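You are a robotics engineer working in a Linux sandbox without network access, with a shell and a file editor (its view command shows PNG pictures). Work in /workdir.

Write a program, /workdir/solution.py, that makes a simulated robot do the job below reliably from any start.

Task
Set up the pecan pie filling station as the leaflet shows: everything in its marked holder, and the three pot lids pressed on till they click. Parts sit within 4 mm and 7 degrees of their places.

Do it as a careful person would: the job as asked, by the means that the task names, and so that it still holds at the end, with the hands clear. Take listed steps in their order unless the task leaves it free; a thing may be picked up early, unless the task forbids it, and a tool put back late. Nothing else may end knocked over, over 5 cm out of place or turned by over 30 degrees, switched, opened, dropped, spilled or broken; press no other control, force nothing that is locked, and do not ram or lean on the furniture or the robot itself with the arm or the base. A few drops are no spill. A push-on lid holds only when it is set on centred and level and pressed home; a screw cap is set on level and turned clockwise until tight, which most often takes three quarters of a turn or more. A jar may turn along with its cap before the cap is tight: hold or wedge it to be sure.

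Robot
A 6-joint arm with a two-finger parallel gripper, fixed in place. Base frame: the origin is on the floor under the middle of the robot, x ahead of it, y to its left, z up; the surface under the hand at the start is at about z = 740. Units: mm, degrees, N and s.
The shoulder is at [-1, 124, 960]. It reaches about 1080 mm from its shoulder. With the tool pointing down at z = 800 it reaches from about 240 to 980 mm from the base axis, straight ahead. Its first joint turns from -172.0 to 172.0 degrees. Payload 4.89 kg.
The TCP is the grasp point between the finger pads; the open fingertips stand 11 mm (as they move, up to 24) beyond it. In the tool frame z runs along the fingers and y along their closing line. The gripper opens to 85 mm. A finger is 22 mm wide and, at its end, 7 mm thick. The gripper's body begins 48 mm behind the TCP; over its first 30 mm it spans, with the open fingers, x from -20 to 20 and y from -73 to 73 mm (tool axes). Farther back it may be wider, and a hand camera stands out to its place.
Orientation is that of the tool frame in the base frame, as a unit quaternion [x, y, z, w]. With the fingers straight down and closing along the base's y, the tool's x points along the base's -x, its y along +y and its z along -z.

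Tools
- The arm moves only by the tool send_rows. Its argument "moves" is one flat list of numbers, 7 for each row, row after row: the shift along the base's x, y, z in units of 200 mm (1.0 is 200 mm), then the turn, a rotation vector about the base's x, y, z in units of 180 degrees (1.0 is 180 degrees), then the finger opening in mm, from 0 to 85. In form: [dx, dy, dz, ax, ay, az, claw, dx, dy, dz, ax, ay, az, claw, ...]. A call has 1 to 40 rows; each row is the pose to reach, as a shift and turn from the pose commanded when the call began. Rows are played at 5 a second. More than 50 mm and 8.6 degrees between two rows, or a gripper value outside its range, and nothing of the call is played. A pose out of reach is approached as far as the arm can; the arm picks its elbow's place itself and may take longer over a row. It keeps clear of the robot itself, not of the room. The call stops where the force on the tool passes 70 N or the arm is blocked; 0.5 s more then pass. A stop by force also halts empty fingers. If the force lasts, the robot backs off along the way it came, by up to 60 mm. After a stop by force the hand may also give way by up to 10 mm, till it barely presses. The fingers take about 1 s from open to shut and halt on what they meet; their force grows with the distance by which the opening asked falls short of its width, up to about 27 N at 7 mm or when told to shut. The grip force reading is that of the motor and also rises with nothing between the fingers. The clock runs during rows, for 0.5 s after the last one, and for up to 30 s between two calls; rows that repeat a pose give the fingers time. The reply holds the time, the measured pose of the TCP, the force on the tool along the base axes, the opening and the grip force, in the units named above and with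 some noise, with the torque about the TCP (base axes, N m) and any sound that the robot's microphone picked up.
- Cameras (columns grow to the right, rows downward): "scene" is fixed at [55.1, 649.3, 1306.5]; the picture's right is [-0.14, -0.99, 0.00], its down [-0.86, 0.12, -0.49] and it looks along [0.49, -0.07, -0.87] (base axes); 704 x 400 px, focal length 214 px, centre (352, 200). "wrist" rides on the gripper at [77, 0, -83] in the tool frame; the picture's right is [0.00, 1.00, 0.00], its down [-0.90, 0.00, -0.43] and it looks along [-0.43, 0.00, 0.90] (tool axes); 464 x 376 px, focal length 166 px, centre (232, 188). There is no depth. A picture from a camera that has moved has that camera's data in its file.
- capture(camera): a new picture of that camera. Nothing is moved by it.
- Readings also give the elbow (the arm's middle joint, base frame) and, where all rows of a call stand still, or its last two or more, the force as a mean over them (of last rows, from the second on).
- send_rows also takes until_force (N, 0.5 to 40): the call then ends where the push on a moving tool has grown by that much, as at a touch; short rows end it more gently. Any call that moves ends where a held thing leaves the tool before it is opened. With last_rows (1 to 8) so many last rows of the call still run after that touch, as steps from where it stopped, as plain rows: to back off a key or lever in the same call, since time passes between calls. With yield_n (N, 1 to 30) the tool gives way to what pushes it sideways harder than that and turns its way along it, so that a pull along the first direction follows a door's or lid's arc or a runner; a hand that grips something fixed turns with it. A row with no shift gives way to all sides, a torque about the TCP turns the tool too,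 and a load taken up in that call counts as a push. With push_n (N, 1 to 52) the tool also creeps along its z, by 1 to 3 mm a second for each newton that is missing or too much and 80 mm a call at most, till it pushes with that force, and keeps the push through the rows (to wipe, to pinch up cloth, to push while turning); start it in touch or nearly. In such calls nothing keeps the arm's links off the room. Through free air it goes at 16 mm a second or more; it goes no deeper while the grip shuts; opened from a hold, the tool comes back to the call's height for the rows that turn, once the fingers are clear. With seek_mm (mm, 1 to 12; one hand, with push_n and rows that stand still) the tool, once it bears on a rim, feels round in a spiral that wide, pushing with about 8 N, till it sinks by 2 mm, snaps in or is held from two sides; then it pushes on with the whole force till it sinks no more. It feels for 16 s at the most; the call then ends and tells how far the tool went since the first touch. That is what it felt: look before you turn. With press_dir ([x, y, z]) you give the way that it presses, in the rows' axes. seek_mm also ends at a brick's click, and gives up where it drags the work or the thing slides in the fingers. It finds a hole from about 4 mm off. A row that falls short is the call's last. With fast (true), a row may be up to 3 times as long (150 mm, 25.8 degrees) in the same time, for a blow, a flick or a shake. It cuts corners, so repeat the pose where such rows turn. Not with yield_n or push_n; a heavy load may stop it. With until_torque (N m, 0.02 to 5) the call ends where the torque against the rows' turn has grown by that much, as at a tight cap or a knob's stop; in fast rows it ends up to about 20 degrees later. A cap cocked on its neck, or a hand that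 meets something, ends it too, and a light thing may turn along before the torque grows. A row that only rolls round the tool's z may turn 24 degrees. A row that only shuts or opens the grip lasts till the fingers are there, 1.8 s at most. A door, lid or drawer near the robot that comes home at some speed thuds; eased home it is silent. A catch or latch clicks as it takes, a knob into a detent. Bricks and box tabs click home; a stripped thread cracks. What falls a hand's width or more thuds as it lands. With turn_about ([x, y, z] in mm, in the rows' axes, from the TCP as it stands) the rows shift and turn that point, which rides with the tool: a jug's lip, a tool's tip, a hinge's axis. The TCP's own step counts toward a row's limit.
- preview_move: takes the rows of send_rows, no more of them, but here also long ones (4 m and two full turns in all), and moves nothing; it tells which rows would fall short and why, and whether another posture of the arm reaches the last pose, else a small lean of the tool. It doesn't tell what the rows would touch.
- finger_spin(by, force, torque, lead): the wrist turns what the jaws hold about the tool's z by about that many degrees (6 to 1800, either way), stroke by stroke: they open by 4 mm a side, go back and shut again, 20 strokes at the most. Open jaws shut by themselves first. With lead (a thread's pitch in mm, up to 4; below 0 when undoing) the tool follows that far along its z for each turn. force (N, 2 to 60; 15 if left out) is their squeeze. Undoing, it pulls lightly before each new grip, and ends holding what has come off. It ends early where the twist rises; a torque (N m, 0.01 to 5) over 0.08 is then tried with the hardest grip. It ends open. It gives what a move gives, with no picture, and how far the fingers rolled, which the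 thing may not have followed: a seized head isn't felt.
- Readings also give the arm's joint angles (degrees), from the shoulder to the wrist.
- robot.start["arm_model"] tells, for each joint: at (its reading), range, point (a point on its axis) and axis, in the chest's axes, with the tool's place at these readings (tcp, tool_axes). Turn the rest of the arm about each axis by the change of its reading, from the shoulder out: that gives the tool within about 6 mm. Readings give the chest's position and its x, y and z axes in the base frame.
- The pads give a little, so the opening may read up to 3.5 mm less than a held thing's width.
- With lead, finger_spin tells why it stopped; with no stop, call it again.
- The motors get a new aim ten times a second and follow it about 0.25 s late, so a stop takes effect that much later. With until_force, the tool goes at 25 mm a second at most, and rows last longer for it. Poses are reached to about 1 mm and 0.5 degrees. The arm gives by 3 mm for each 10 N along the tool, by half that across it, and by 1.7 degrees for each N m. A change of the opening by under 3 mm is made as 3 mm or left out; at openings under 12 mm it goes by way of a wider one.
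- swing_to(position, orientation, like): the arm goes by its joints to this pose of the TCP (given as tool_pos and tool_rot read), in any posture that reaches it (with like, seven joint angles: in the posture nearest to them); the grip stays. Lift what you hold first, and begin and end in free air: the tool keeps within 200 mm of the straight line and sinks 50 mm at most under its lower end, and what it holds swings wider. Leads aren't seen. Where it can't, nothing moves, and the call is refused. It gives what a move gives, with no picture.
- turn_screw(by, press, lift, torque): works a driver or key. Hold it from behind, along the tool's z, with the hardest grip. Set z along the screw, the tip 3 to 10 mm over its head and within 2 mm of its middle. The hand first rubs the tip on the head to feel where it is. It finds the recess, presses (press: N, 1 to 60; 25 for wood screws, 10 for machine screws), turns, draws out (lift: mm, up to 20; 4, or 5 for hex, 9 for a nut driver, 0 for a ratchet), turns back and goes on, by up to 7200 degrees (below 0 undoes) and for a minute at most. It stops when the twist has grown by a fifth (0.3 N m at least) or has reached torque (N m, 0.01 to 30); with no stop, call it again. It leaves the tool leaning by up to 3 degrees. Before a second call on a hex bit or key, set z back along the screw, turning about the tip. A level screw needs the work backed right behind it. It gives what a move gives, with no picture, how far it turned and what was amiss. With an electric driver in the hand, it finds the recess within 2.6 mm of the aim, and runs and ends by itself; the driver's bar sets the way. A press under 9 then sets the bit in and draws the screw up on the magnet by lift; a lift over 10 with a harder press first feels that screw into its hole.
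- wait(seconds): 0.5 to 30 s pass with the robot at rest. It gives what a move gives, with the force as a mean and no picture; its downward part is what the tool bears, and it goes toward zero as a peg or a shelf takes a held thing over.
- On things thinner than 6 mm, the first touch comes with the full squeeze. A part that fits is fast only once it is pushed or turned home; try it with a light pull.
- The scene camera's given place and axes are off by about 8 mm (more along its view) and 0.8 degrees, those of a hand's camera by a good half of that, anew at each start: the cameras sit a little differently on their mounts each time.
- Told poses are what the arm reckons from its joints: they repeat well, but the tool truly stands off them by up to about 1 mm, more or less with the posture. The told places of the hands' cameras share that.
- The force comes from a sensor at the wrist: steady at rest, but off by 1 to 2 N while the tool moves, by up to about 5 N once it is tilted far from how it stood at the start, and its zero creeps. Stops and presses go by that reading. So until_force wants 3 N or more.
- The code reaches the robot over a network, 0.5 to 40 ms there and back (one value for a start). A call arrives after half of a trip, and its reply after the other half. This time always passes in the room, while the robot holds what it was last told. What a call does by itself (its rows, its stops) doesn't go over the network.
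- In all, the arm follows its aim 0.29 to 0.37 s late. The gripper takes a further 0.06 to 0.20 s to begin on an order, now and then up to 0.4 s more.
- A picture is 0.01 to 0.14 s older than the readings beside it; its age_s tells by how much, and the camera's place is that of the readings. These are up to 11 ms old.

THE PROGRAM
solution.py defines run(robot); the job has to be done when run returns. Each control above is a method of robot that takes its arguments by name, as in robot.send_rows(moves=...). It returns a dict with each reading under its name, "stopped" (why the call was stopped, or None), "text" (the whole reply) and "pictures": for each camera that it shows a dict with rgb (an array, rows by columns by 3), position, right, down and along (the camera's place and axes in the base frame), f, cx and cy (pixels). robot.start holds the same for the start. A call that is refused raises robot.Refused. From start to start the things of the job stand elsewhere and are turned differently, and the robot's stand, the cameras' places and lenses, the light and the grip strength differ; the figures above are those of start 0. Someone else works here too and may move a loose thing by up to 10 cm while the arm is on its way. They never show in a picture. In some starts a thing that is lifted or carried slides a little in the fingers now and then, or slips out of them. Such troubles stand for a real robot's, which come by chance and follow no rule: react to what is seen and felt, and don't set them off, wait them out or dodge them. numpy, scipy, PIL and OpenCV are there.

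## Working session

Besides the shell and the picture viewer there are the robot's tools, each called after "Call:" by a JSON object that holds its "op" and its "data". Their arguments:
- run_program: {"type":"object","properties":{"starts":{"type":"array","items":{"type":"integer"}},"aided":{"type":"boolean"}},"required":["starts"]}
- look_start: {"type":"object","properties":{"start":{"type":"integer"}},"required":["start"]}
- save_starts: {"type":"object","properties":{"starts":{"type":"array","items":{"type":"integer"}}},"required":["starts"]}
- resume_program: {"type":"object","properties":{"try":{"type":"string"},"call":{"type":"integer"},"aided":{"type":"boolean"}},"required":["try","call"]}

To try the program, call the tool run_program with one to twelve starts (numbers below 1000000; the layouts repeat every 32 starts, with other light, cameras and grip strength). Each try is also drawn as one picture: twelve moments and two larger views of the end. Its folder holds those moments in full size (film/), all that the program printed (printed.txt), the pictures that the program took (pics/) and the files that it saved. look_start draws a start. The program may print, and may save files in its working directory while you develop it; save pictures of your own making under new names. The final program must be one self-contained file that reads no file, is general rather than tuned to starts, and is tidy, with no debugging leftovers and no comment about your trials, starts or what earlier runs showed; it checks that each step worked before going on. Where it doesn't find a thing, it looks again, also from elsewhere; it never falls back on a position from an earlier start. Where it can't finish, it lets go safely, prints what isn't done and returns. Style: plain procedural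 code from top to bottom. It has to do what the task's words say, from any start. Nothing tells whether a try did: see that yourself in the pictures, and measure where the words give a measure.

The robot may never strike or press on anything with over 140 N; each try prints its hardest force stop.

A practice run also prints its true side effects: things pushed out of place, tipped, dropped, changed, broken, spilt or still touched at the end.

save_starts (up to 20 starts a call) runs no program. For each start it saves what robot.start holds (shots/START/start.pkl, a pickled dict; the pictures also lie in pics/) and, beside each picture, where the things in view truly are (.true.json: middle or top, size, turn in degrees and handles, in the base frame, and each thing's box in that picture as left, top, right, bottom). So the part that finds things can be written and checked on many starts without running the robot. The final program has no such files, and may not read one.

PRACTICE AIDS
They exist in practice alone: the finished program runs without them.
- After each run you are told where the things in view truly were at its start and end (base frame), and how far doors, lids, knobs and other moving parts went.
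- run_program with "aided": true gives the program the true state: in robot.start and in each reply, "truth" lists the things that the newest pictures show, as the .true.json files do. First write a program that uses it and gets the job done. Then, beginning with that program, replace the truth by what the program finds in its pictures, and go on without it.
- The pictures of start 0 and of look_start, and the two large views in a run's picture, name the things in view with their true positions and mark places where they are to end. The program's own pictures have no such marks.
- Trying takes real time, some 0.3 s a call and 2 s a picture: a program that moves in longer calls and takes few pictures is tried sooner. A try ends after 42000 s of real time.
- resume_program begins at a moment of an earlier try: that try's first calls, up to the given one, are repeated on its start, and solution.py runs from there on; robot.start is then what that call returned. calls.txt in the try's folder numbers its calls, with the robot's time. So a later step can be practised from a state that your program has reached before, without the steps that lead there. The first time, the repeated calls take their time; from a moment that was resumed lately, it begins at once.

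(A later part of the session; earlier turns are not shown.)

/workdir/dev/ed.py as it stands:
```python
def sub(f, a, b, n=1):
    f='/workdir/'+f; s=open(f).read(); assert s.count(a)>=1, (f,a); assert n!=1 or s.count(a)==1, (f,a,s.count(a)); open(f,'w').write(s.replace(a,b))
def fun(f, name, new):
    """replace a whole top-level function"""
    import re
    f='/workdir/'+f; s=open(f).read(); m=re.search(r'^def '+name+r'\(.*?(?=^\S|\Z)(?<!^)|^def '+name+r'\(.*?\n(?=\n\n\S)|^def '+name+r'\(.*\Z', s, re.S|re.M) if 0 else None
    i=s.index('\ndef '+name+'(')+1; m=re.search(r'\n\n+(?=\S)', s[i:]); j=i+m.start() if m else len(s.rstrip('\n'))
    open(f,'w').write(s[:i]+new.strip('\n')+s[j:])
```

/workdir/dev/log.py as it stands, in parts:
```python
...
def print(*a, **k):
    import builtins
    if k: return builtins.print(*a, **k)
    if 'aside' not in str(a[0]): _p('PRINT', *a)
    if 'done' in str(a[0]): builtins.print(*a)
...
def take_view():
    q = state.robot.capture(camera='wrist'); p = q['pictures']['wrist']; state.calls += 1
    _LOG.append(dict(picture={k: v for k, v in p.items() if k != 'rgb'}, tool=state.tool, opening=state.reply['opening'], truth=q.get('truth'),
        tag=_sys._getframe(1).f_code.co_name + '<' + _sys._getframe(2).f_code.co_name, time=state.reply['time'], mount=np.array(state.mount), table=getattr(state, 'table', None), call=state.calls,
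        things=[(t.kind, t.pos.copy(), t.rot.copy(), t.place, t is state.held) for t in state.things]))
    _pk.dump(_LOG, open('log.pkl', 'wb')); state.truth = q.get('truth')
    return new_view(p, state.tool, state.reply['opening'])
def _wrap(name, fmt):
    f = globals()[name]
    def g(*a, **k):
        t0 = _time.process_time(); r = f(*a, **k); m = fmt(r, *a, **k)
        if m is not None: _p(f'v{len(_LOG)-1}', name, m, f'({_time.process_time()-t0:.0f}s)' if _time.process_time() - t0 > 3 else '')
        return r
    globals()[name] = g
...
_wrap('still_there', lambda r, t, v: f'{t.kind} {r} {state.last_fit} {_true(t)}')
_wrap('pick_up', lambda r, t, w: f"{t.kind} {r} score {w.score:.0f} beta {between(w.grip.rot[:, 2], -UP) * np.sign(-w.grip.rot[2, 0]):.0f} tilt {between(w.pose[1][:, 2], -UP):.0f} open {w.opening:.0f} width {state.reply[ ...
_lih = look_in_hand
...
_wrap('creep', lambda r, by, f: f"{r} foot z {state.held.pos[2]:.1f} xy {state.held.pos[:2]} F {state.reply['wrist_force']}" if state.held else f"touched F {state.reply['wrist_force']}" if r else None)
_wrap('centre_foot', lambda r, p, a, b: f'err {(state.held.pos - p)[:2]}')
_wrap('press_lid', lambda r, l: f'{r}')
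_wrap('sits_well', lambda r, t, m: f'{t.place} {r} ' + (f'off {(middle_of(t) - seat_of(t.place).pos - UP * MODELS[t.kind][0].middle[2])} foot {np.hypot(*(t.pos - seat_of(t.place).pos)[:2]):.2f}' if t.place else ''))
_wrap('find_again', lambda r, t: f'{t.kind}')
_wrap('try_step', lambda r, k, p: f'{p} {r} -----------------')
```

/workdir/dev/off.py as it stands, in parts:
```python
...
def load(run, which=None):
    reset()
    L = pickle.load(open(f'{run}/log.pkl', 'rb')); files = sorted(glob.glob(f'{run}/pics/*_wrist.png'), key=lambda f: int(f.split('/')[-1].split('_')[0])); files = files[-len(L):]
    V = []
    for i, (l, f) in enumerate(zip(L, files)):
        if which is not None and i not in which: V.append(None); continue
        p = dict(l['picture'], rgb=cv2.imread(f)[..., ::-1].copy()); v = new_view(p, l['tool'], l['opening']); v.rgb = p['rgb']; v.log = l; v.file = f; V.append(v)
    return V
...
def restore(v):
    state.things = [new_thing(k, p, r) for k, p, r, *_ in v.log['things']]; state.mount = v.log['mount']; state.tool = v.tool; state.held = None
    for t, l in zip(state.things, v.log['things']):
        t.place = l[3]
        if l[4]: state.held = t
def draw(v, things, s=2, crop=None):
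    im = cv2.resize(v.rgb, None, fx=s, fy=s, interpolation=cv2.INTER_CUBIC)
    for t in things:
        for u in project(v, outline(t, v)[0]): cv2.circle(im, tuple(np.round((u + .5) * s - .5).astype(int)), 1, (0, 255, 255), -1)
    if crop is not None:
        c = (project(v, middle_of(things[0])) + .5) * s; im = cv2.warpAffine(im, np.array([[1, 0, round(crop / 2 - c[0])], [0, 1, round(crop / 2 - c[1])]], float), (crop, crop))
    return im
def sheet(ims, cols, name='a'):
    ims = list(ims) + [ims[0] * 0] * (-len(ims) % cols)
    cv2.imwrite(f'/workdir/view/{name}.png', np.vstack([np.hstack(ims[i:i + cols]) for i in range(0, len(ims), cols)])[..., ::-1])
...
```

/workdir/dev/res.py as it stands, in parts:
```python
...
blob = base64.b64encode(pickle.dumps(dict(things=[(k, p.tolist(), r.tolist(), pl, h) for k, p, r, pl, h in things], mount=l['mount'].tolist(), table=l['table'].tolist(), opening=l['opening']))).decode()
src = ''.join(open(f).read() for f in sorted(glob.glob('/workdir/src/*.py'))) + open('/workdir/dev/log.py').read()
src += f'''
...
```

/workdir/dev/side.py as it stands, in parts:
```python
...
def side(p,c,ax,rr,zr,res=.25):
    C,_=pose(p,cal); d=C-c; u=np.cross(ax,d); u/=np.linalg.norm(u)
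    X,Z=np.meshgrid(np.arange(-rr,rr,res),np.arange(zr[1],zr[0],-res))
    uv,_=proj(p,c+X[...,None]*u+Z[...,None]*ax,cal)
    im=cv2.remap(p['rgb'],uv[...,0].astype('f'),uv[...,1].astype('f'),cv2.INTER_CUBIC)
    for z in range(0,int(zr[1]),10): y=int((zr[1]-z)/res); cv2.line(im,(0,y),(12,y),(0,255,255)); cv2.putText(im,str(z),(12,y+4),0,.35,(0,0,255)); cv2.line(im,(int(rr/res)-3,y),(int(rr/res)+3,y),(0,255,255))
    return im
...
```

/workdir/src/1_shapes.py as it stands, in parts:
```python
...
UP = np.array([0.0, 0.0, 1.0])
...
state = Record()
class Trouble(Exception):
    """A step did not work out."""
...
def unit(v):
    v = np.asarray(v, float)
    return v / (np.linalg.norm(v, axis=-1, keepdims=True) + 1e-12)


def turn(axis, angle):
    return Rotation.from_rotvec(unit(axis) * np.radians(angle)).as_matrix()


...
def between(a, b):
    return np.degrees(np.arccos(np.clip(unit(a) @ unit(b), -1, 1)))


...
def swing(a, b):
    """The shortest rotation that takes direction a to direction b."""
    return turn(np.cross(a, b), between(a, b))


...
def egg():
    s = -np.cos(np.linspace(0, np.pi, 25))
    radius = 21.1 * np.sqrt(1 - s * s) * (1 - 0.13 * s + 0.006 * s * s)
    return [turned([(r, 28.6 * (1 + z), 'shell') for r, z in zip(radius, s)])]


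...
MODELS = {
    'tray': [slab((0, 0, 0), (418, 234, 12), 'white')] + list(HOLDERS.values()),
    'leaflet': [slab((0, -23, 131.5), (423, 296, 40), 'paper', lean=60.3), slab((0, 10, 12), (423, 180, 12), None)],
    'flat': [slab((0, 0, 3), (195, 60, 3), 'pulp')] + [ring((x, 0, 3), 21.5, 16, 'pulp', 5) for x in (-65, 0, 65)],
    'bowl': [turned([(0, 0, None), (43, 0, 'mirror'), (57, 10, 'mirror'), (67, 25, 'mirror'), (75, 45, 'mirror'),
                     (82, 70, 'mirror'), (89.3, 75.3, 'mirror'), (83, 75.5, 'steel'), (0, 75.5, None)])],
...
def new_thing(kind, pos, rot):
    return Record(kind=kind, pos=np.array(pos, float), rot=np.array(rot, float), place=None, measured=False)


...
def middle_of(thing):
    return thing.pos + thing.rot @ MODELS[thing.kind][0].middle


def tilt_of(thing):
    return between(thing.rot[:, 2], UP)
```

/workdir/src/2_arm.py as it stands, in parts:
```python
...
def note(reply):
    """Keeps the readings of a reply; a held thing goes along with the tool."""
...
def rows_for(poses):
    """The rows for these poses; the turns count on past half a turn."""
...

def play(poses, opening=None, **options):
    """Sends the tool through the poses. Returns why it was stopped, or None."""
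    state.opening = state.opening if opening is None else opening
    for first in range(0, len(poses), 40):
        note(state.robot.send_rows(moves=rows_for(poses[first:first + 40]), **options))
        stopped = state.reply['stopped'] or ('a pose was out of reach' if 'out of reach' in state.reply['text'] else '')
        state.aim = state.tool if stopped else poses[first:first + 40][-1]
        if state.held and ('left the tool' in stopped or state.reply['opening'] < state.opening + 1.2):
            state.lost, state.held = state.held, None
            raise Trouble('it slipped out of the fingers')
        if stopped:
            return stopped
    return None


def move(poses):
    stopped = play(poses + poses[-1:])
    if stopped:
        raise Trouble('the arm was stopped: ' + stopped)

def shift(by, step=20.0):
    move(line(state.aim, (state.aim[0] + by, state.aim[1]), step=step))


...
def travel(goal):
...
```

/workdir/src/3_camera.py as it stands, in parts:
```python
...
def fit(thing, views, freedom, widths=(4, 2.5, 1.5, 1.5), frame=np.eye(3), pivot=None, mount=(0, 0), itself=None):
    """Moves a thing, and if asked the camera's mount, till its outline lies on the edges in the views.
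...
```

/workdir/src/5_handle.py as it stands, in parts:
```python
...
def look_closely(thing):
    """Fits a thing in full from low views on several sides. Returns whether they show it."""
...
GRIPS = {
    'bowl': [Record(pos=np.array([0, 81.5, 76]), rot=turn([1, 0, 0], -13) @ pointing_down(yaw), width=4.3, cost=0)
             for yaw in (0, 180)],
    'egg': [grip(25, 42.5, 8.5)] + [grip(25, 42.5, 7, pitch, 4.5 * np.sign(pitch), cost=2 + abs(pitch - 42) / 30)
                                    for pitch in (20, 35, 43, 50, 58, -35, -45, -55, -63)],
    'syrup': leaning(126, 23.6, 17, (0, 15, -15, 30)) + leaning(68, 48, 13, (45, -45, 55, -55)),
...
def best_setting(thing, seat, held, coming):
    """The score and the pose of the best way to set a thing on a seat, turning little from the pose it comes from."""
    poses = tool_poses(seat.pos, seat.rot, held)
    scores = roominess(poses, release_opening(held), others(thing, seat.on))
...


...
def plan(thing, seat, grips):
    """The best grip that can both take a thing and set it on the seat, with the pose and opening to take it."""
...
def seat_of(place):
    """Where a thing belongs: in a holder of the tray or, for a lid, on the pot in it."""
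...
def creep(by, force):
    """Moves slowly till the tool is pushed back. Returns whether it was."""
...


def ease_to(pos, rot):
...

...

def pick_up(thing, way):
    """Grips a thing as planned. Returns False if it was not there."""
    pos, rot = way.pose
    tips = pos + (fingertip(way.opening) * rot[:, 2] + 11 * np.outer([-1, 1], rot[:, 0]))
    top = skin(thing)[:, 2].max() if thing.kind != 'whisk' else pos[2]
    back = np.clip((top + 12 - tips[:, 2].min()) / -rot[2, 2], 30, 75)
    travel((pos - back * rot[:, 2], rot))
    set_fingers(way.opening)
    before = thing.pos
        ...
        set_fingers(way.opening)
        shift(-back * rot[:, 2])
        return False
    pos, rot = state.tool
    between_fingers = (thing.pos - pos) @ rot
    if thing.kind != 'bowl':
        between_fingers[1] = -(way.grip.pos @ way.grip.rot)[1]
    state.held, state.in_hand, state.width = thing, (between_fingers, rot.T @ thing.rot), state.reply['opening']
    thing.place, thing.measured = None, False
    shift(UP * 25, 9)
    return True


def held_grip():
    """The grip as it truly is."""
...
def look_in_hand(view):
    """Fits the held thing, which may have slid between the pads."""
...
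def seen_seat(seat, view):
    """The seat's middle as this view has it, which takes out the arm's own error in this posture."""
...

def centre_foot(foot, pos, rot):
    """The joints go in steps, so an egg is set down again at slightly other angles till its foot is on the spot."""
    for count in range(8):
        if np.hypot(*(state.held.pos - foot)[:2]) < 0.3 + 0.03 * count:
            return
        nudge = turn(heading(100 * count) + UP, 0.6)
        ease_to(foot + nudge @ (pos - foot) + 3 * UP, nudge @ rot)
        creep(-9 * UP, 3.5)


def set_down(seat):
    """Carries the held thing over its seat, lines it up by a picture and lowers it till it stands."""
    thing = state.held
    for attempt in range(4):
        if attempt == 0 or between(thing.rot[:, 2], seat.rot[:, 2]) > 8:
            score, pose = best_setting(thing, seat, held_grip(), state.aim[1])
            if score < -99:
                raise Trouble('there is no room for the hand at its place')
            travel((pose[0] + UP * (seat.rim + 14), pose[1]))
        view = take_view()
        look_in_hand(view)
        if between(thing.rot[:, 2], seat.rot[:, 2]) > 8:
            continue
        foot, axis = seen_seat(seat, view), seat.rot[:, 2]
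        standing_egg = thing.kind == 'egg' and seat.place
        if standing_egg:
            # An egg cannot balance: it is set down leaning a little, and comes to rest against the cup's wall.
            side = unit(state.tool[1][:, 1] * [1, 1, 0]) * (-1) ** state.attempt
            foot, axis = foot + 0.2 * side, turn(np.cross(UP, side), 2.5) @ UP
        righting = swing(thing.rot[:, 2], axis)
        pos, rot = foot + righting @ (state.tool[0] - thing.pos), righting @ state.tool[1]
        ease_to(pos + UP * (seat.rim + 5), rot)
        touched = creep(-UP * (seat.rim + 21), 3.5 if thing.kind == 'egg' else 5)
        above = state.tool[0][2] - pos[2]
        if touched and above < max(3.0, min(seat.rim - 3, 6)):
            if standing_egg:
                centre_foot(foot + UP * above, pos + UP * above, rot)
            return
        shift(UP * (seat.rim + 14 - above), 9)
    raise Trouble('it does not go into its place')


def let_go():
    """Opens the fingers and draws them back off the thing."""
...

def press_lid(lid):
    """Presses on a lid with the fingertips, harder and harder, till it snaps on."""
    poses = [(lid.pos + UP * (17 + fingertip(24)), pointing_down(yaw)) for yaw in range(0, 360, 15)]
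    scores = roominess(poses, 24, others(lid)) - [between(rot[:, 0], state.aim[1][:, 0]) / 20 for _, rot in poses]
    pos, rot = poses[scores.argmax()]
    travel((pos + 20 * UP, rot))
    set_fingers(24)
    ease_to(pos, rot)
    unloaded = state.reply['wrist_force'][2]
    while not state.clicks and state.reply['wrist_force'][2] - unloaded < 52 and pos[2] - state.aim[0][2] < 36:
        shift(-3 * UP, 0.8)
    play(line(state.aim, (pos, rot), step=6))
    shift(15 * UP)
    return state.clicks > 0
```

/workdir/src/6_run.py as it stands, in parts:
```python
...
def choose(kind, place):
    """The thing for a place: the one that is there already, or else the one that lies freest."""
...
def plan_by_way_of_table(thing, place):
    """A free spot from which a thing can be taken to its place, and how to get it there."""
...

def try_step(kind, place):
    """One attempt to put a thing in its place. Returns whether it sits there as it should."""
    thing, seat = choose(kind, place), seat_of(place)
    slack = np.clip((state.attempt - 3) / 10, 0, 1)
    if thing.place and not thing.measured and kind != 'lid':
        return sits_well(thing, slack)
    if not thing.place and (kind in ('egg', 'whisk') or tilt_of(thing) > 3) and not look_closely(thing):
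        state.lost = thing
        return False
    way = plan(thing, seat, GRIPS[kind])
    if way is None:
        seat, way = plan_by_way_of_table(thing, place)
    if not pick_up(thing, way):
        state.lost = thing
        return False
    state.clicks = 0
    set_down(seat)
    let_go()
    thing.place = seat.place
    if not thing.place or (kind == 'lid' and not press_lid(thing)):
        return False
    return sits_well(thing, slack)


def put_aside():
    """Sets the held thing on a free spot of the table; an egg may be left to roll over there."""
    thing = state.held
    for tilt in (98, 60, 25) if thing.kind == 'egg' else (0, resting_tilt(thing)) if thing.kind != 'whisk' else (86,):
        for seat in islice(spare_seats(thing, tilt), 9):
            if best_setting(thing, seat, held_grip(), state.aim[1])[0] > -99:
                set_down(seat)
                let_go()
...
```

```bash
cd /workdir && ls runs/026_start51; sed -n '200,215p' runs/026_start51/calls.txt | cut -c1-300; cat > /tmp/q.py <<'E'
exec(open('/workdir/dev/off.py').read())
np.set_printoptions(formatter=dict(float=lambda v:f'{v:5.2f}'))
for run in ['runs/026_start51','runs/026_start47','runs/026_start76']:
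    print(run)
    for r in pickle.load(open(run+'/exp.pkl','rb')):
        e=np.array(r['tries']); u=r['u']; axis=turn(np.cross(UP,u),r['tau'])@UP
        print(r['place'],r['rnd'],'mean e',e.mean(0),'sd',e.std(0),'axis err',(r['rel'][1][:,2]-axis)*57.3)
E
python3 /tmp/q.py
```

```text
calls.txt
exp.pkl
film
film.png
log.pkl
pics
printed.txt
solution.py
trace.txt
200 295.4 s send_rows
201 295.4 s capture
202 295.5 s preview_move
203 297.5 s send_rows
204 297.5 s capture
205 297.6 s preview_move
206 299.8 s send_rows
207 299.8 s capture
208 301.2 s preview_move
209 304.5 s send_rows
210 306.1 s send_rows
211 307.7 s send_rows
212 309.7 s send_rows
213 311.1 s send_rows
214 312.2 s send_rows
215 314.4 s send_rows
runs/026_start51
egg 3 0 mean e [-0.20  0.06  0.01] sd [ 0.00  0.00  0.00] axis err [-0.02 -0.21  0.00]
egg 2 0 mean e [-0.37  0.21  0.19] sd [ 0.14  0.10  0.14] axis err [-0.09  0.27  0.01]
egg 1 0 mean e [-0.49  0.39  0.13] sd [ 0.07  0.14  0.05] axis err [-0.21 -0.04  0.01]
egg 3 1 mean e [-0.47  0.27  0.33] sd [ 0.20  0.07  0.18] axis err [-0.27 -0.25  0.01]
egg 2 1 mean e [-0.63  0.39  0.17] sd [ 0.23  0.33  0.28] axis err [-0.03 -0.14 -0.01]
egg 1 1 mean e [-0.57  0.62  0.03] sd [ 0.06  0.04  0.13] axis err [ 0.08 -0.01 -0.00]
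egg 3 2 mean e [-0.13  0.77 -0.01] sd [ 0.08  0.10  0.11] axis err [-0.15 -0.21  0.01]
egg 2 2 mean e [-0.52  0.48  0.10] sd [ 0.14  0.12  0.20] axis err [-0.15  0.18  0.00]
egg 1 2 mean e [-0.49  0.61 -0.12] sd [ 0.20  0.14  0.07] axis err [-0.23  0.01  0.01]
egg 3 3 mean e [-0.60  0.28  0.46] sd [ 0.16  0.14  0.23] axis err [ 0.24  0.40 -0.02]
egg 2 3 mean e [-1.18  0.83  0.10] sd [ 0.16  0.13  0.07] axis err [ 0.19  0.16  0.01]
egg 1 3 mean e [-0.96  0.85  0.21] sd [ 0.15  0.09  0.05] axis err [ 0.19 -0.11 -0.02]
egg 3 4 mean e [-1.04  0.81  0.50] sd [ 0.28  0.28  0.19] axis err [-0.04  0.44  0.02]
egg 2 4 mean e [-0.68  0.83  0.65] sd [ 0.22  0.14  0.24] axis err [ 0.09  0.30  0.02]
egg 1 4 mean e [-1.02  0.93  0.12] sd [ 0.22  0.22  0.07] axis err [ 0.15  0.05 -0.00]
egg 3 5 mean e [-1.53  0.88  0.11] sd [ 0.27  0.23  0.05] axis err [-0.09  0.28  0.02]
egg 2 5 mean e [-1.84  0.67  0.02] sd [ 0.11  0.12  0.05] axis err [-0.05  0.09  0.00]
egg 1 5 mean e [-1.31  0.74  0.46] sd [ 0.35  0.20  0.07] axis err [ 0.01  0.22  0.01]
runs/026_start47
egg 3 0 mean e [-0.63  0.62  0.05] sd [ 0.09  0.25  0.05] axis err [ 0.08 -0.14 -0.01]
egg 2 0 mean e [-0.29  0.14  0.39] sd [ 0.09  0.24  0.35] axis err [-0.17 -0.30  0.02]
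egg 1 0 mean e [-0.49  0.18  0.58] sd [ 0.16  0.11  0.30] axis err [-0.19  0.01  0.01]
egg 3 1 mean e [-0.68  0.58  0.04] sd [ 0.30  0.07  0.08] axis err [-0.24  0.25  0.01]
egg 2 1 mean e [-0.21  0.02  0.21] sd [ 0.04  0.05  0.10] axis err [-0.24 -0.06  0.01]
egg 1 1 mean e [-0.51  0.44  0.09] sd [ 0.10  0.12  0.31] axis err [-0.41  0.23  0.00]
egg 3 2 mean e [-0.71  0.59  0.36] sd [ 0.13  0.06  0.05] axis err [-0.02  0.26  0.02]
egg 2 2 mean e [-0.93  0.33  0.89] sd [ 0.17  0.13  0.30] axis err [ 0.03  0.17 -0.01]
egg 1 2 mean e [-0.74  0.26  0.99] sd [ 0.21  0.12  0.22] axis err [-0.09  0.16 -0.00]
egg 3 3 mean e [-0.66  0.73  0.22] sd [ 0.16  0.32  0.17] axis err [-0.21 -0.01 -0.00]
egg 2 3 mean e [-0.63  0.64  0.13] sd [ 0.13  0.21  0.07] axis err [-0.30  0.46  0.01]
egg 1 3 mean e [-0.66  0.27  0.54] sd [ 0.09  0.06  0.09] axis err [-0.41  0.11  0.00]
egg 3 4 mean e [-0.16  1.14  0.24] sd [ 0.05  0.23  0.01] axis err [-0.10 -0.14 -0.01]
egg 2 4 mean e [-0.46  0.73 -0.00] sd [ 0.11  0.24  0.27] axis err [-0.23 -0.21 -0.02]
egg 1 4 mean e [-0.66  0.87  0.26] sd [ 0.05  0.06  0.00] axis err [-0.44 -0.22 -0.02]
runs/026_start76
egg 3 0 mean e [-0.71  0.00  0.10] sd [ 0.15  0.02  0.10] axis err [ 0.58 -0.08 -0.01]
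egg 2 0 mean e [-0.07 -0.34 -0.10] sd [ 0.10  0.17  0.18] axis err [-0.33 -0.25 -0.01]
egg 1 0 mean e [-0.16  0.29  0.12] sd [ 0.25  0.10  0.13] axis err [-0.28  0.16  0.02]
egg 3 1 mean e [-0.63 -0.16  0.08] sd [ 0.13  0.13  0.04] axis err [-0.04 -0.01  0.00]
egg 2 1 mean e [-0.34 -0.11 -0.14] sd [ 0.05  0.11  0.01] axis err [ 0.17 -0.15  0.02]
egg 1 1 mean e [-0.35  0.06  0.26] sd [ 0.10  0.18  0.12] axis err [-0.06 -0.15 -0.01]
egg 3 2 mean e [-1.06  0.10  0.24] sd [ 0.14  0.17  0.05] axis err [ 0.15  0.23 -0.02]
egg 2 2 mean e [ 0.24  0.04  1.13] sd [ 0.00  0.00  0.00] axis err [-0.06 -0.19  0.00]
egg 1 2 mean e [-0.70 -0.07 -0.21] sd [ 0.18  0.14  0.12] axis err [-0.16 -0.07  0.01]
egg 3 3 mean e [-0.32  0.07  0.28] sd [ 0.10  0.06  0.04] axis err [-0.44  0.07  0.00]
egg 2 3 mean e [-0.40 -0.39  0.43] sd [ 0.12  0.20  0.15] axis err [-0.06  0.59 -0.03]
egg 1 3 mean e [-0.78  0.24  0.34] sd [ 0.21  0.08  0.01] axis err [ 0.34 -0.21 -0.03]
egg 3 4 mean e [-0.59 -0.14  0.11] sd [ 0.11  0.20  0.15] axis err [-0.20  0.26 -0.01]
egg 2 4 mean e [ 0.14 -0.02  0.98] sd [ 0.00  0.00  0.00] axis err [ 0.03 -0.30  0.00]
egg 1 4 mean e [-0.59 -0.16  0.14] sd [ 0.16  0.03  0.14] axis err [-0.32 -0.16  0.01]
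egg 3 5 mean e [-0.73  0.06  0.90] sd [ 0.13  0.16  0.08] axis err [ 0.12 -0.19  0.01]
egg 2 5 mean e [-1.29  0.21  0.37] sd [ 0.14  0.36  0.14] axis err [ 0.43 -0.04 -0.02]
egg 1 5 mean e [-1.04 -0.05  0.37] sd [ 0.10  0.05  0.00] axis err [ 0.13  0.27  0.00]
```

```bash
cd /workdir && cp -r src /tmp/src_before_standup && cat > /tmp/e.py <<'E'
exec(open('/workdir/dev/ed.py').read())
fun('src/2_arm.py','play','''
def play(poses, opening=None, **options):
    """Sends the tool through the poses. Returns why it was stopped, or None."""
    state.opening = state.opening if opening is None else opening
    for first in range(0, len(poses), 40):
        batch = poses[first:first + 40]
        note(state.robot.send_rows(moves=rows_for(batch), **options))
        stopped = state.reply['stopped'] or ('a pose was out of reach' if 'out of reach' in state.reply['text'] else '')
        # Rows count from the last pose commanded, so the readings keep small errors from adding up.
        error = state.tool[0] - batch[-1][0]
        at_rest = len(batch) > 1 and batch[-1] is batch[-2] and np.linalg.norm(error) < 3
        state.aim = state.tool if stopped else (batch[-1][0] + 0.4 * at_rest * error, batch[-1][1])
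        if state.held and ('left the tool' in stopped or state.reply['opening'] < state.opening + 1.2):
            state.lost, state.held = state.held, None
            raise Trouble('it slipped out of the fingers')
        if stopped:
            return stopped
    return None
''')
f='src/5_handle.py'
s=open('/workdir/'+f).read()
i=s.index('def centre_foot('); j=s.index('def set_down(')
open('/workdir/'+f,'w').write(s[:i]+s[j:])
fun(f,'set_down','''
def set_down(seat):
    """Carries the held thing over its seat, lines it up by a picture and lowers it till it stands."""
    thing = state.held
    for attempt in range(4):
        if attempt == 0 or between(thing.rot[:, 2], seat.rot[:, 2]) > 8:
            score, pose = best_setting(thing, seat, held_grip(), state.aim[1])
            if score < -99:
                raise Trouble('there is no room for the hand at its place')
            travel((pose[0] + UP * (seat.rim + 14), pose[1]))
        view = take_view()
        look_in_hand(view)
        if between(thing.rot[:, 2], seat.rot[:, 2]) > 8:
            continue
        righting = swing(thing.rot[:, 2], seat.rot[:, 2])
        pos, rot = seen_seat(seat, view) + righting @ (state.tool[0] - thing.pos), righting @ state.tool[1]
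        ease_to(pos + UP * (seat.rim + 5), rot)
        touched = creep(-UP * (seat.rim + 21), 3.5 if thing.kind == 'egg' else 5)
        above = state.tool[0][2] - pos[2]
        if touched and above < max(3.0, min(seat.rim - 3, 6)):
            return
        shift(UP * (seat.rim + 14 - above), 9)
    raise Trouble('it does not go into its place')
''')
sub(f,'def pick_up(thing, way):','def grasp(thing, way):')
sub(f,'''    thing.place, thing.measured = None, False
    shift(UP * 25, 9)
    return True''','''    thing.place, thing.measured = None, False
    return True''')
sub(f,'''def press_lid(lid):''','''def stand_up(side):
    """Turns the egg that was just gripped in its cup about its middle, till it leans only a little to that side.

    An egg cannot balance, so it goes on resting against the same spot of the cup's wall."""
    egg, (pos, rot) = state.held, state.tool
    middle, pushed = middle_of(egg), pos + rot @ state.in_hand[0] - egg.pos
    egg.rot = swing(egg.rot[:, 2], 25 * egg.rot[:, 2] + pushed) @ egg.rot
    state.in_hand = (egg.pos - pos) @ rot, rot.T @ egg.rot
    righting = swing(egg.rot[:, 2], turn(np.cross(UP, side), 3.6) @ UP)
    pos, rot = middle + righting @ (pos - middle_of(egg)), righting @ rot
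    ease_to(pos + 1.5 * UP, rot)
    for _ in range(5):
        ease_to(pos + 0.2 * UP, rot)
        if np.hypot(*(middle_of(egg) - middle)[:2]) < 0.3:
            break


def press_lid(lid):''')
f='src/6_run.py'
fun(f,'sits_well','''
def offset_of(thing):
    return middle_of(thing) - seat_of(thing.place).pos - UP * MODELS[thing.kind][0].middle[2]


def sits_well(thing, slack):
    """Measures a thing in its place from several sides."""
    if not look_closely(thing):
        state.lost = thing
        return False
    off, tilt = offset_of(thing), tilt_of(thing)
    print(f'{thing.place}: {np.hypot(*off[:2]):.1f} mm aside, {off[2]:.1f} mm high, {tilt:.1f} degrees')
    return np.linalg.norm(off) < 3.6 and tilt < (4.8 + 1.4 * slack if thing.kind == 'egg' else 4)
''')
fun(f,'try_step','''
def try_step(kind, place):
    """One attempt to put a thing in its place. Returns whether it sits there as it should."""
    thing, seat = choose(kind, place), seat_of(place)
    slack = np.clip((state.attempt - 4) / 10, 0, 1)
    if thing.place and not thing.measured and kind != 'lid':
        return sits_well(thing, slack)
    if not thing.place and (kind in ('egg', 'whisk') or tilt_of(thing) > 3) and not look_closely(thing):
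        state.lost = thing
        return False
    lean = offset_of(thing) if thing.place and kind == 'egg' else None
    leans_in_cup = lean is not None and np.linalg.norm(lean) < 4 and tilt_of(thing) < 20
    way = plan(thing, seat, GRIPS[kind])
    if way is None:
        leans_in_cup = False
        seat, way = plan_by_way_of_table(thing, place)
    if not grasp(thing, way):
        state.lost = thing
        return False
    state.clicks = 0
    if leans_in_cup:
        stand_up(lean)
    else:
        shift(UP * 25, 9)
        set_down(seat)
    let_go()
    thing.place = seat.place
    if not thing.place or (kind == 'lid' and not press_lid(thing)):
        return False
    return sits_well(thing, slack)
''')
sub('dev/log.py',"_wrap('pick_up'","_wrap('grasp'")
sub('dev/log.py',"""_wrap('centre_foot', lambda r, p, a, b: f'err {(state.held.pos - p)[:2]}')""","""_wrap('stand_up', lambda r, s: f'side {s} middle {middle_of(state.held)} tilt {tilt_of(state.held):.1f} F {state.reply["wrist_force"]}')""")
E
python3 /tmp/e.py; grep -n "EGG_BALL" src/*; grep -n "whisk" runs/024_start75/trace.txt | cut -c1-190 | head -40;  grep -n "whisk" runs/024_start66/trace.txt | cut -c1-190 | head -12;  grep -n "whisk" runs/024_start76/trace.txt | cut -c1-190 | head -12
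```

```text
src/1_shapes.py:143:EGG_BALL = 20.5    # the radius on which a standing egg rolls
src/5_handle.py:131:            trials.append(new_thing('egg', seat.pos + 1.8 * heading(angle) + EGG_BALL * (UP - rot[:, 2]), rot))
144: 705.8 c369 v82 look_closely whisk [0.88, 243.66, 0.19] [413.8 369.  755.2] tilt 85.8 az -27 [true-me [ 0.3 -0.7 -0.5] tilt 86] 
145: 712.7 c372 v83 still_there whisk True [0.8, 139.18, 0.26] [true-me [ 0.4  0.  -0.5] tilt 86] 
146: 720.6 c376 v83 pick_up whisk True score 52 beta 56 tilt 30 open 36 width 22.1 grip 29.0 
159: 741.4 c393 PRINT whisk: it does not go into its place
163: 771.3 c407 v91 search whisk [(0.69, [253.0, 845.0, 756.0], 86)] 
164: 771.3 c407 v91 find_again whisk 
165: 777.4 c411 v93 look_closely whisk [0.63, 250.96, 0.23] [237.2 840.9 756. ] tilt 86.2 az -164 [true-me [16.6  4.6 -0.8] tilt 86] 
166: 784.2 c414 v94 still_there whisk False [0.3, 129.88, 0.27] [true-me [16.6  4.6 -0.8] tilt 86] 
167: 784.2 c414 v94 pick_up whisk False score 51 beta 56 tilt 30 open 36 width 36.0 grip 0.1 
168: 784.2 c414 v94 try_step whisk False ----------------- 
169: 799.5 c422 v97 search whisk [(0.68, [253.0, 845.0, 756.0], 86)] 
170: 799.5 c422 v97 find_again whisk 
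171: 805.5 c426 v99 look_closely whisk [0.83, 241.81, 0.2] [253.8 845.4 755.4] tilt 85.6 az -163 [true-me [-0.1  0.5 -0.9] tilt 86] 
172: 811.7 c429 v100 still_there whisk True [0.82, 140.13, 0.26] [true-me [ 0.6  0.1 -0.9] tilt 86] 
173: 819.5 c433 v100 pick_up whisk True score 51 beta 56 tilt 30 open 36 width 22.1 grip 28.8 
186: 841.5 c450 PRINT whisk: it does not go into its place
190: 869.1 c464 v108 search whisk [(0.68, [251.0, 847.0, 756.0], 86)] 
191: 869.1 c464 v108 find_again whisk 
192: 875.0 c468 v110 look_closely whisk [0.82, 242.59, 0.19] [251.2 847.8 755. ] tilt 85.9 az -163 [true-me [ 0.5  0.1 -0.2] tilt 86] 
193: 881.8 c471 v111 still_there whisk True [0.81, 140.06, 0.21] [true-me [ 0.4  0.1 -0.2] tilt 86] 
194: 889.6 c475 v111 pick_up whisk True score 51 beta 56 tilt 30 open 36 width 22.1 grip 29.1 
207: 911.5 c492 PRINT whisk: it does not go into its place
211: 939.5 c506 v119 search whisk [(0.68, [252.0, 846.0, 756.0], 86)] 
212: 939.5 c506 v119 find_again whisk 
213: 945.9 c510 v121 look_closely whisk [0.85, 243.46, 0.21] [252.3 846.1 755.6] tilt 86.2 az -164 [true-me [ 1.5  0.3 -0.5] tilt 86] 
214: 952.9 c513 v122 still_there whisk True [0.86, 139.14, 0.24] [true-me [ 2.5 -0.  -0.5] tilt 86] 
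215: 960.7 c517 v122 pick_up whisk True score 51 beta 56 tilt 30 open 36 width 22.1 grip 28.7 
228: 982.2 c534 PRINT whisk: it does not go into its place
232:1010.0 c548 v130 search whisk [(0.66, [251.0, 846.0, 756.0], 86)] 
233:1010.0 c548 v130 find_again whisk 
234:1016.4 c552 v132 look_closely whisk [0.82, 243.39, 0.22] [251.6 846.3 755.2] tilt 86.1 az -163 [true-me [ 0.9 -0.  -0.1] tilt 86] 
235:1023.3 c555 v133 still_there whisk True [0.76, 139.08, 0.23] [true-me [ 1.1 -0.2 -0.1] tilt 86] 
236:1031.2 c559 v133 pick_up whisk True score 51 beta 56 tilt 30 open 36 width 22.1 grip 28.5 
240:1057.3 c570 v136 look_closely whisk [0.79, 152.75, 0.33] [370.8 606.4 806.8] tilt 0.1 az 75 [true-me [ 0.1 -0.4 -0.1] tilt 0] 
241:1057.3 c570 v136 sits_well whisk True off [-0.1  0.7 -0. ] foot 0.66 
242:1057.3 c570 v136 try_step whisk True ----------------- 
354:1445.5 c818 v173 look_closely whisk [0.66, 256.6, 0.26] [209.8 305.  755.9] tilt 85.7 az -52 [true-me [-8.2 10.  -1.4] tilt 86] 
355:1452.2 c821 v174 still_there whisk False [0.58, 149.06, 0.33] [true-me [-8.2 10.  -1.4] tilt 86] 
356:1452.2 c821 v174 pick_up whisk False score 47 beta 56 tilt 30 open 36 width 36.4 grip 0.1 
357:1452.2 c821 v174 try_step whisk False ----------------- 
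358:1454.5 c822 PRINT whisk: there is no place to look from
359:1454.5 c822 PRINT whisk: there is no place to look from
360:1454.5 c822 PRINT whisk: there is no place to look from
361:1454.5 c822 PRINT whisk: there is no place to look from
362:1454.5 c822 PRINT whisk: there is no place to look from
363:1454.5 c822 PRINT whisk: there is no place to look from
364:1454.5 c822 PRINT whisk: there is no place to look from
417:1485.9 c823 PRINT not done: egg 3, egg 2, egg 1, whisk
350:1510.7 c817 v187 look_closely whisk [0.63, 251.69, 0.24] [365.1 365.5 755.7] tilt 85.6 az -41 [true-me [-11.   10.5  -1.1] tilt 86] 
351:1517.2 c820 v188 still_there whisk False [0.55, 142.13, 0.32] [true-me [-11.   10.5  -1.1] tilt 86] 
352:1517.2 c820 v188 pick_up whisk False score 52 beta 56 tilt 30 open 36 width 36.4 grip 0.1 
353:1517.2 c820 v188 try_step whisk False ----------------- 
354:1531.8 c828 v191 search whisk [(0.54, [353.0, 375.0, 756.0], 86)] 
355:1531.8 c828 v191 find_again whisk 
356:1540.9 c832 v193 look_closely whisk [0.62, 251.46, 0.27] [365.4 365.3 755.7] tilt 86.0 az -41 [true-me [-11.4  10.7  -0.8] tilt 86] 
357:1547.2 c835 v194 still_there whisk False [0.57, 140.62, 0.29] [true-me [-11.4  10.7  -0.8] tilt 86] 
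358:1547.2 c835 v194 pick_up whisk False score 52 beta 56 tilt 30 open 36 width 36.0 grip 0.0 
359:1547.2 c835 v194 try_step whisk False ----------------- 
360:1561.8 c843 v197 search whisk [(0.57, [353.0, 375.0, 756.0], 86)] 
361:1561.8 c843 v197 find_again whisk 
```

```bash
cd /workdir && sed -n '146,162p;236,239p' runs/024_start75/trace.txt | cut -c1-210; cat > /tmp/q.py <<'E'
exec(open('/workdir/dev/off.py').read())
ims=[]
for run,idx in (('runs/024_start76',[186,187]),('runs/024_start66',[172,173]),('runs/024_start75',[92,93])):
    V=load(run,idx+[idx[-1]+1]); v0=V[idx[0]]; restore(v0); w0=[t for t in state.things if t.kind=='whisk'][0]
    restore(V[idx[-1]+1]); w=[t for t in state.things if t.kind=='whisk'][0]; print(w0.pos,w.pos)
    for i in idx: ims.append(draw(V[i],[w],3,520))
sheet(ims,3)
E
python3 /tmp/q.py
```

```text
 720.6 c376 v83 pick_up whisk True score 52 beta 56 tilt 30 open 36 width 22.1 grip 29.0 
 725.5 c378 v84 in hand 0.94 foot [ 0.1  0.1 -2.5] turn [-0.   0.7  0. ] width 22.1 tilt 0.7 [true-me [ 1.3 -0.8 -2. ] tilt 0]
 725.5 c378 v84 seen_seat [-0.1 -0.   0. ] [0.73, 270.69, 0.37] 
 728.2 c380 v84 creep True foot z 783.9 xy [370.7 605.8] F [0.0, 2.1, -0.6] 
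 729.4 c382 v85 in hand 0.91 foot [ 0.3 -0.1 -0. ] turn [ 0.   0.  -0.1] width 22.1 tilt 0.2 [true-me [ 1.1 -0.7 -1.2] tilt 1]
 729.4 c382 v85 seen_seat [-0.2 -0.1 -0. ] [0.7, 268.62, 0.36] 
 732.2 c384 v85 creep True foot z 783.5 xy [370.  605.6] F [0.4, 1.7, -0.8] 
 733.5 c386 v86 in hand 0.93 foot [-0.2 -0.4 -0.3] turn [ 0.2  0.2 -0.2] width 22.1 tilt 0.5 [true-me [ 0.9 -1.1 -2.1] tilt 1]
 733.5 c386 v86 seen_seat [-0.1 -0.1 -0. ] [0.69, 269.36, 0.38] 
 736.2 c388 v86 creep True foot z 785.0 xy [371.  605.2] F [-0.4, 2.6, 0.4] 
 737.4 c390 v87 in hand 0.94 foot [0.1 0.  0.2] turn [-0.  0.  0.] width 22.1 tilt 0.0 [true-me [ 0.4 -1.  -1.1] tilt 1]
 737.4 c390 v87 seen_seat [-0.1 -0.1 -0. ] [0.73, 268.37, 0.35] 
 740.1 c392 v87 creep True foot z 784.1 xy [371.1 605.5] F [-1.2, 2.5, -0.1] 
 741.4 c393 PRINT whisk: it does not go into its place
 750.2 c395 v88 in hand 1.00 foot [-0.2 -0.6 -0.8] turn [ 0.3  0.1 -0.4] width 22.1 tilt 86.2 [true-me [ 1.4  1.1 -1.5] tilt 86]
 750.2 c395 v88 seen_seat [0. 0. 0.] [1.0, 96.29, 0.23] 
 752.7 c397 v88 creep True foot z 753.5 xy [304.6 861.5] F [1.0, 1.6, 0.5] 
1031.2 c559 v133 pick_up whisk True score 51 beta 56 tilt 30 open 36 width 22.1 grip 28.5 
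1037.3 c561 v134 in hand 0.84 foot [ 0.3  0.5 -1.2] turn [-0.2  1.1  0.3] width 22.1 tilt 0.8 [true-me [-0.  -1.9 -2.2] tilt 1]
1037.3 c561 v134 seen_seat [-0.1  0.   0. ] [0.8, 188.13, 0.33] 
1042.2 c563 v134 creep True foot z 753.4 xy [370.4 605.5] F [2.8, 2.0, 1.5] 
[311.53 411.53 752.33] [323.43 401.55 751.43]
[168.13 357.83 752.33] [176.21 348.66 751.76]
[305.54 860.76 752.33] [290.01 856.53 752.31]
```

View /workdir/view/a.png

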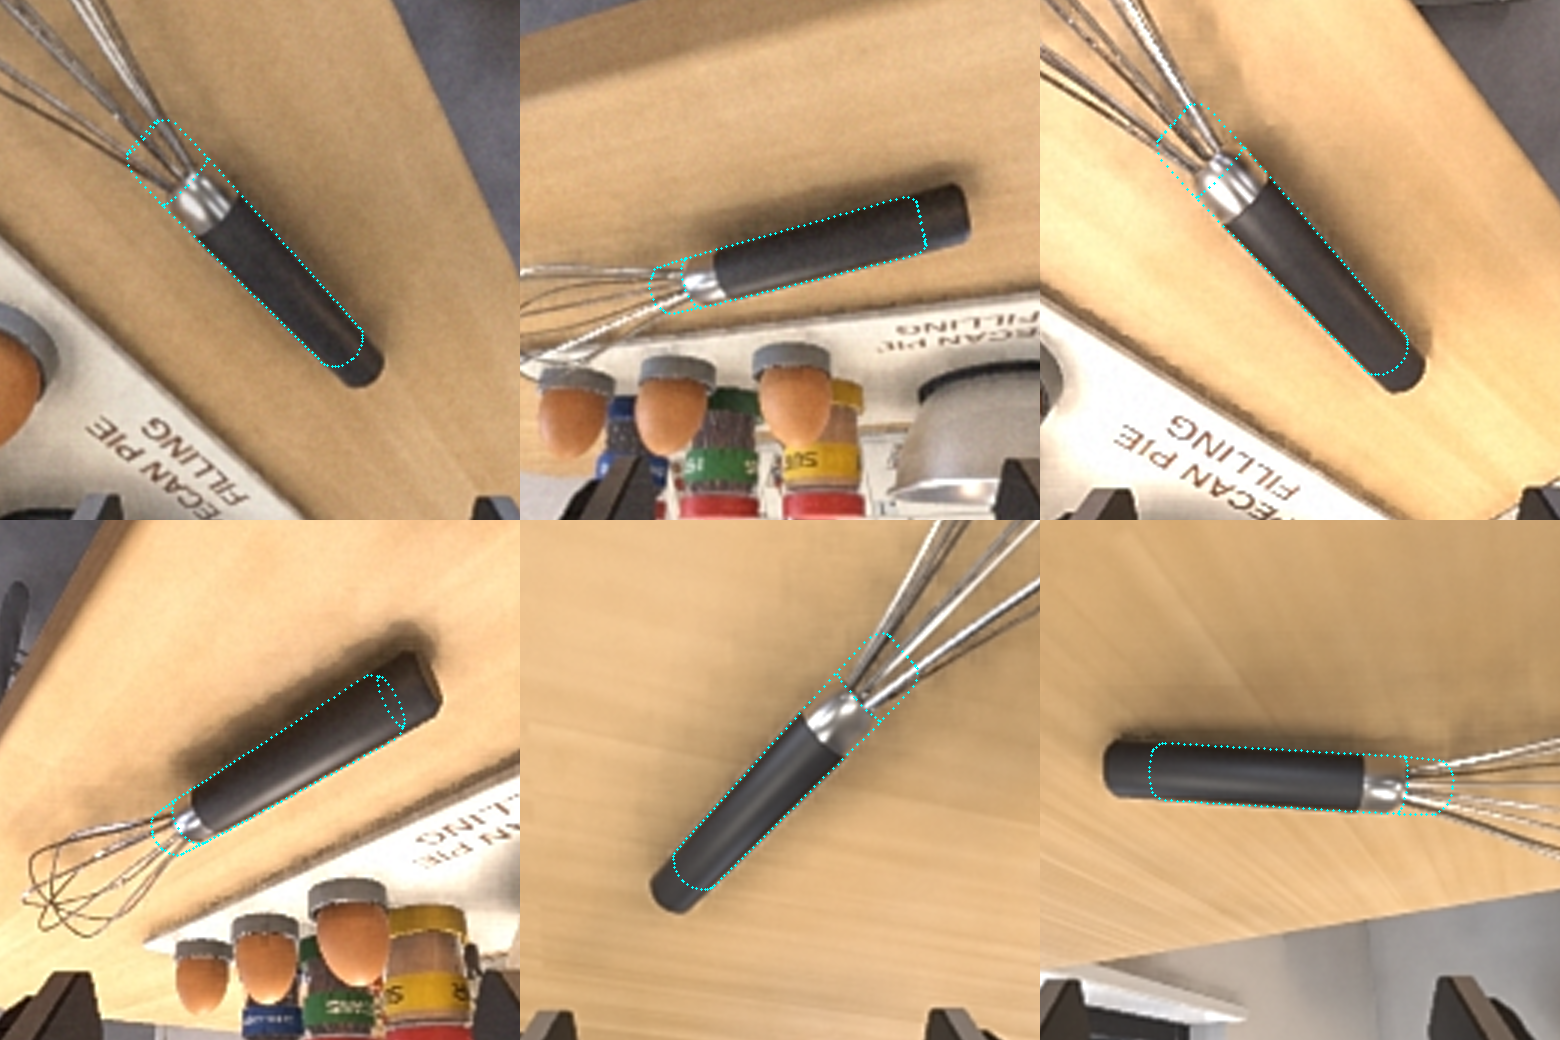

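```bash
cd /workdir && cat > /tmp/q.py <<'E'
exec(open('/workdir/dev/off.py').read())
for run,idx in (('runs/024_start76',[186,187]),('runs/024_start66',[172,173]),('runs/024_start75',[92,93])):
    V=load(run,idx); v0=V[idx[0]]; restore(v0); w=[t for t in state.things if t.kind=='whisk'][0]; views=[V[i] for i in idx]
    p0=w.pos.copy(); ax=w.rot[:,2].copy()
    for slide in range(-18,19,6):
        t=new_thing('whisk',p0+slide*unit(ax*[1,1,0]),w.rot); r=fit(t,views,[5,5,0,0,0,5],(6,4,2.5,1.5),itself=w)
        a=(t.pos-p0)@ax; r2=fit(t,views,[4,4,3,8,8,8],(5,3,2,1.5,1.5),itself=w)
        print(slide,np.round(r,2),round(a,1),np.round(r2,2),round((t.pos-p0)@ax,1))
    print()
E
python3 /tmp/q.py
```

```text
-18 [  0.32 238.3    0.52] -15.9 [  0.72 233.03   0.19] -13.7
-12 [  0.31 238.32   0.51] -15.8 [  0.72 233.03   0.19] -13.7
-6 [  0.57 238.56   0.5 ] 0.1 [  0.86 240.06   0.2 ] -0.4
0 [  0.57 238.56   0.5 ] 0.3 [  0.86 240.06   0.2 ] -0.4
6 [  0.56 238.57   0.5 ] 0.4 [  0.86 240.06   0.2 ] -0.4
12 [  0.63 253.49   0.35] 12.9 [  0.67 242.82   0.21] 12.7
18 [  0.62 253.22   0.31] 16.2 [  0.63 251.65   0.23] 15.4

-18 [  0.42 257.12   0.5 ] -15.8 [  0.64 252.03   0.25] -15.5
-12 [  0.48 256.69   0.48] -14.5 [  0.65 251.03   0.25] -15.5
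-6 [  0.75 255.59   0.39] -1.3 [  0.86 253.88   0.22] -1.0
0 [  0.75 255.63   0.39] -1.2 [  0.86 253.88   0.22] -1.0
6 [  0.77 256.64   0.39] -1.0 [  0.86 253.88   0.22] -1.0
12 [  0.66 256.03   0.27] 11.7 [  0.65 255.34   0.25] 11.5
18 [  0.64 247.28   0.27] 13.8 [  0.67 254.96   0.26] 13.2

-18 [  0.35 237.64   0.48] -16.7 [  0.68 235.05   0.19] -16.3
-12 [  0.35 237.68   0.48] -16.6 [  0.68 235.04   0.19] -16.3
-6 [  0.79 242.64   0.42] 0.2 [  0.81 243.26   0.21] -0.7
0 [  0.79 242.64   0.42] 0.2 [  0.81 243.26   0.21] -0.7
6 [  0.79 242.64   0.42] 0.2 [  0.81 243.26   0.21] -0.7
12 [  0.64 250.24   0.3 ] 10.0 [  0.65 247.73   0.18] 7.8
18 [  0.62 250.68   0.23] 16.2 [  0.63 250.97   0.22] 16.0
```

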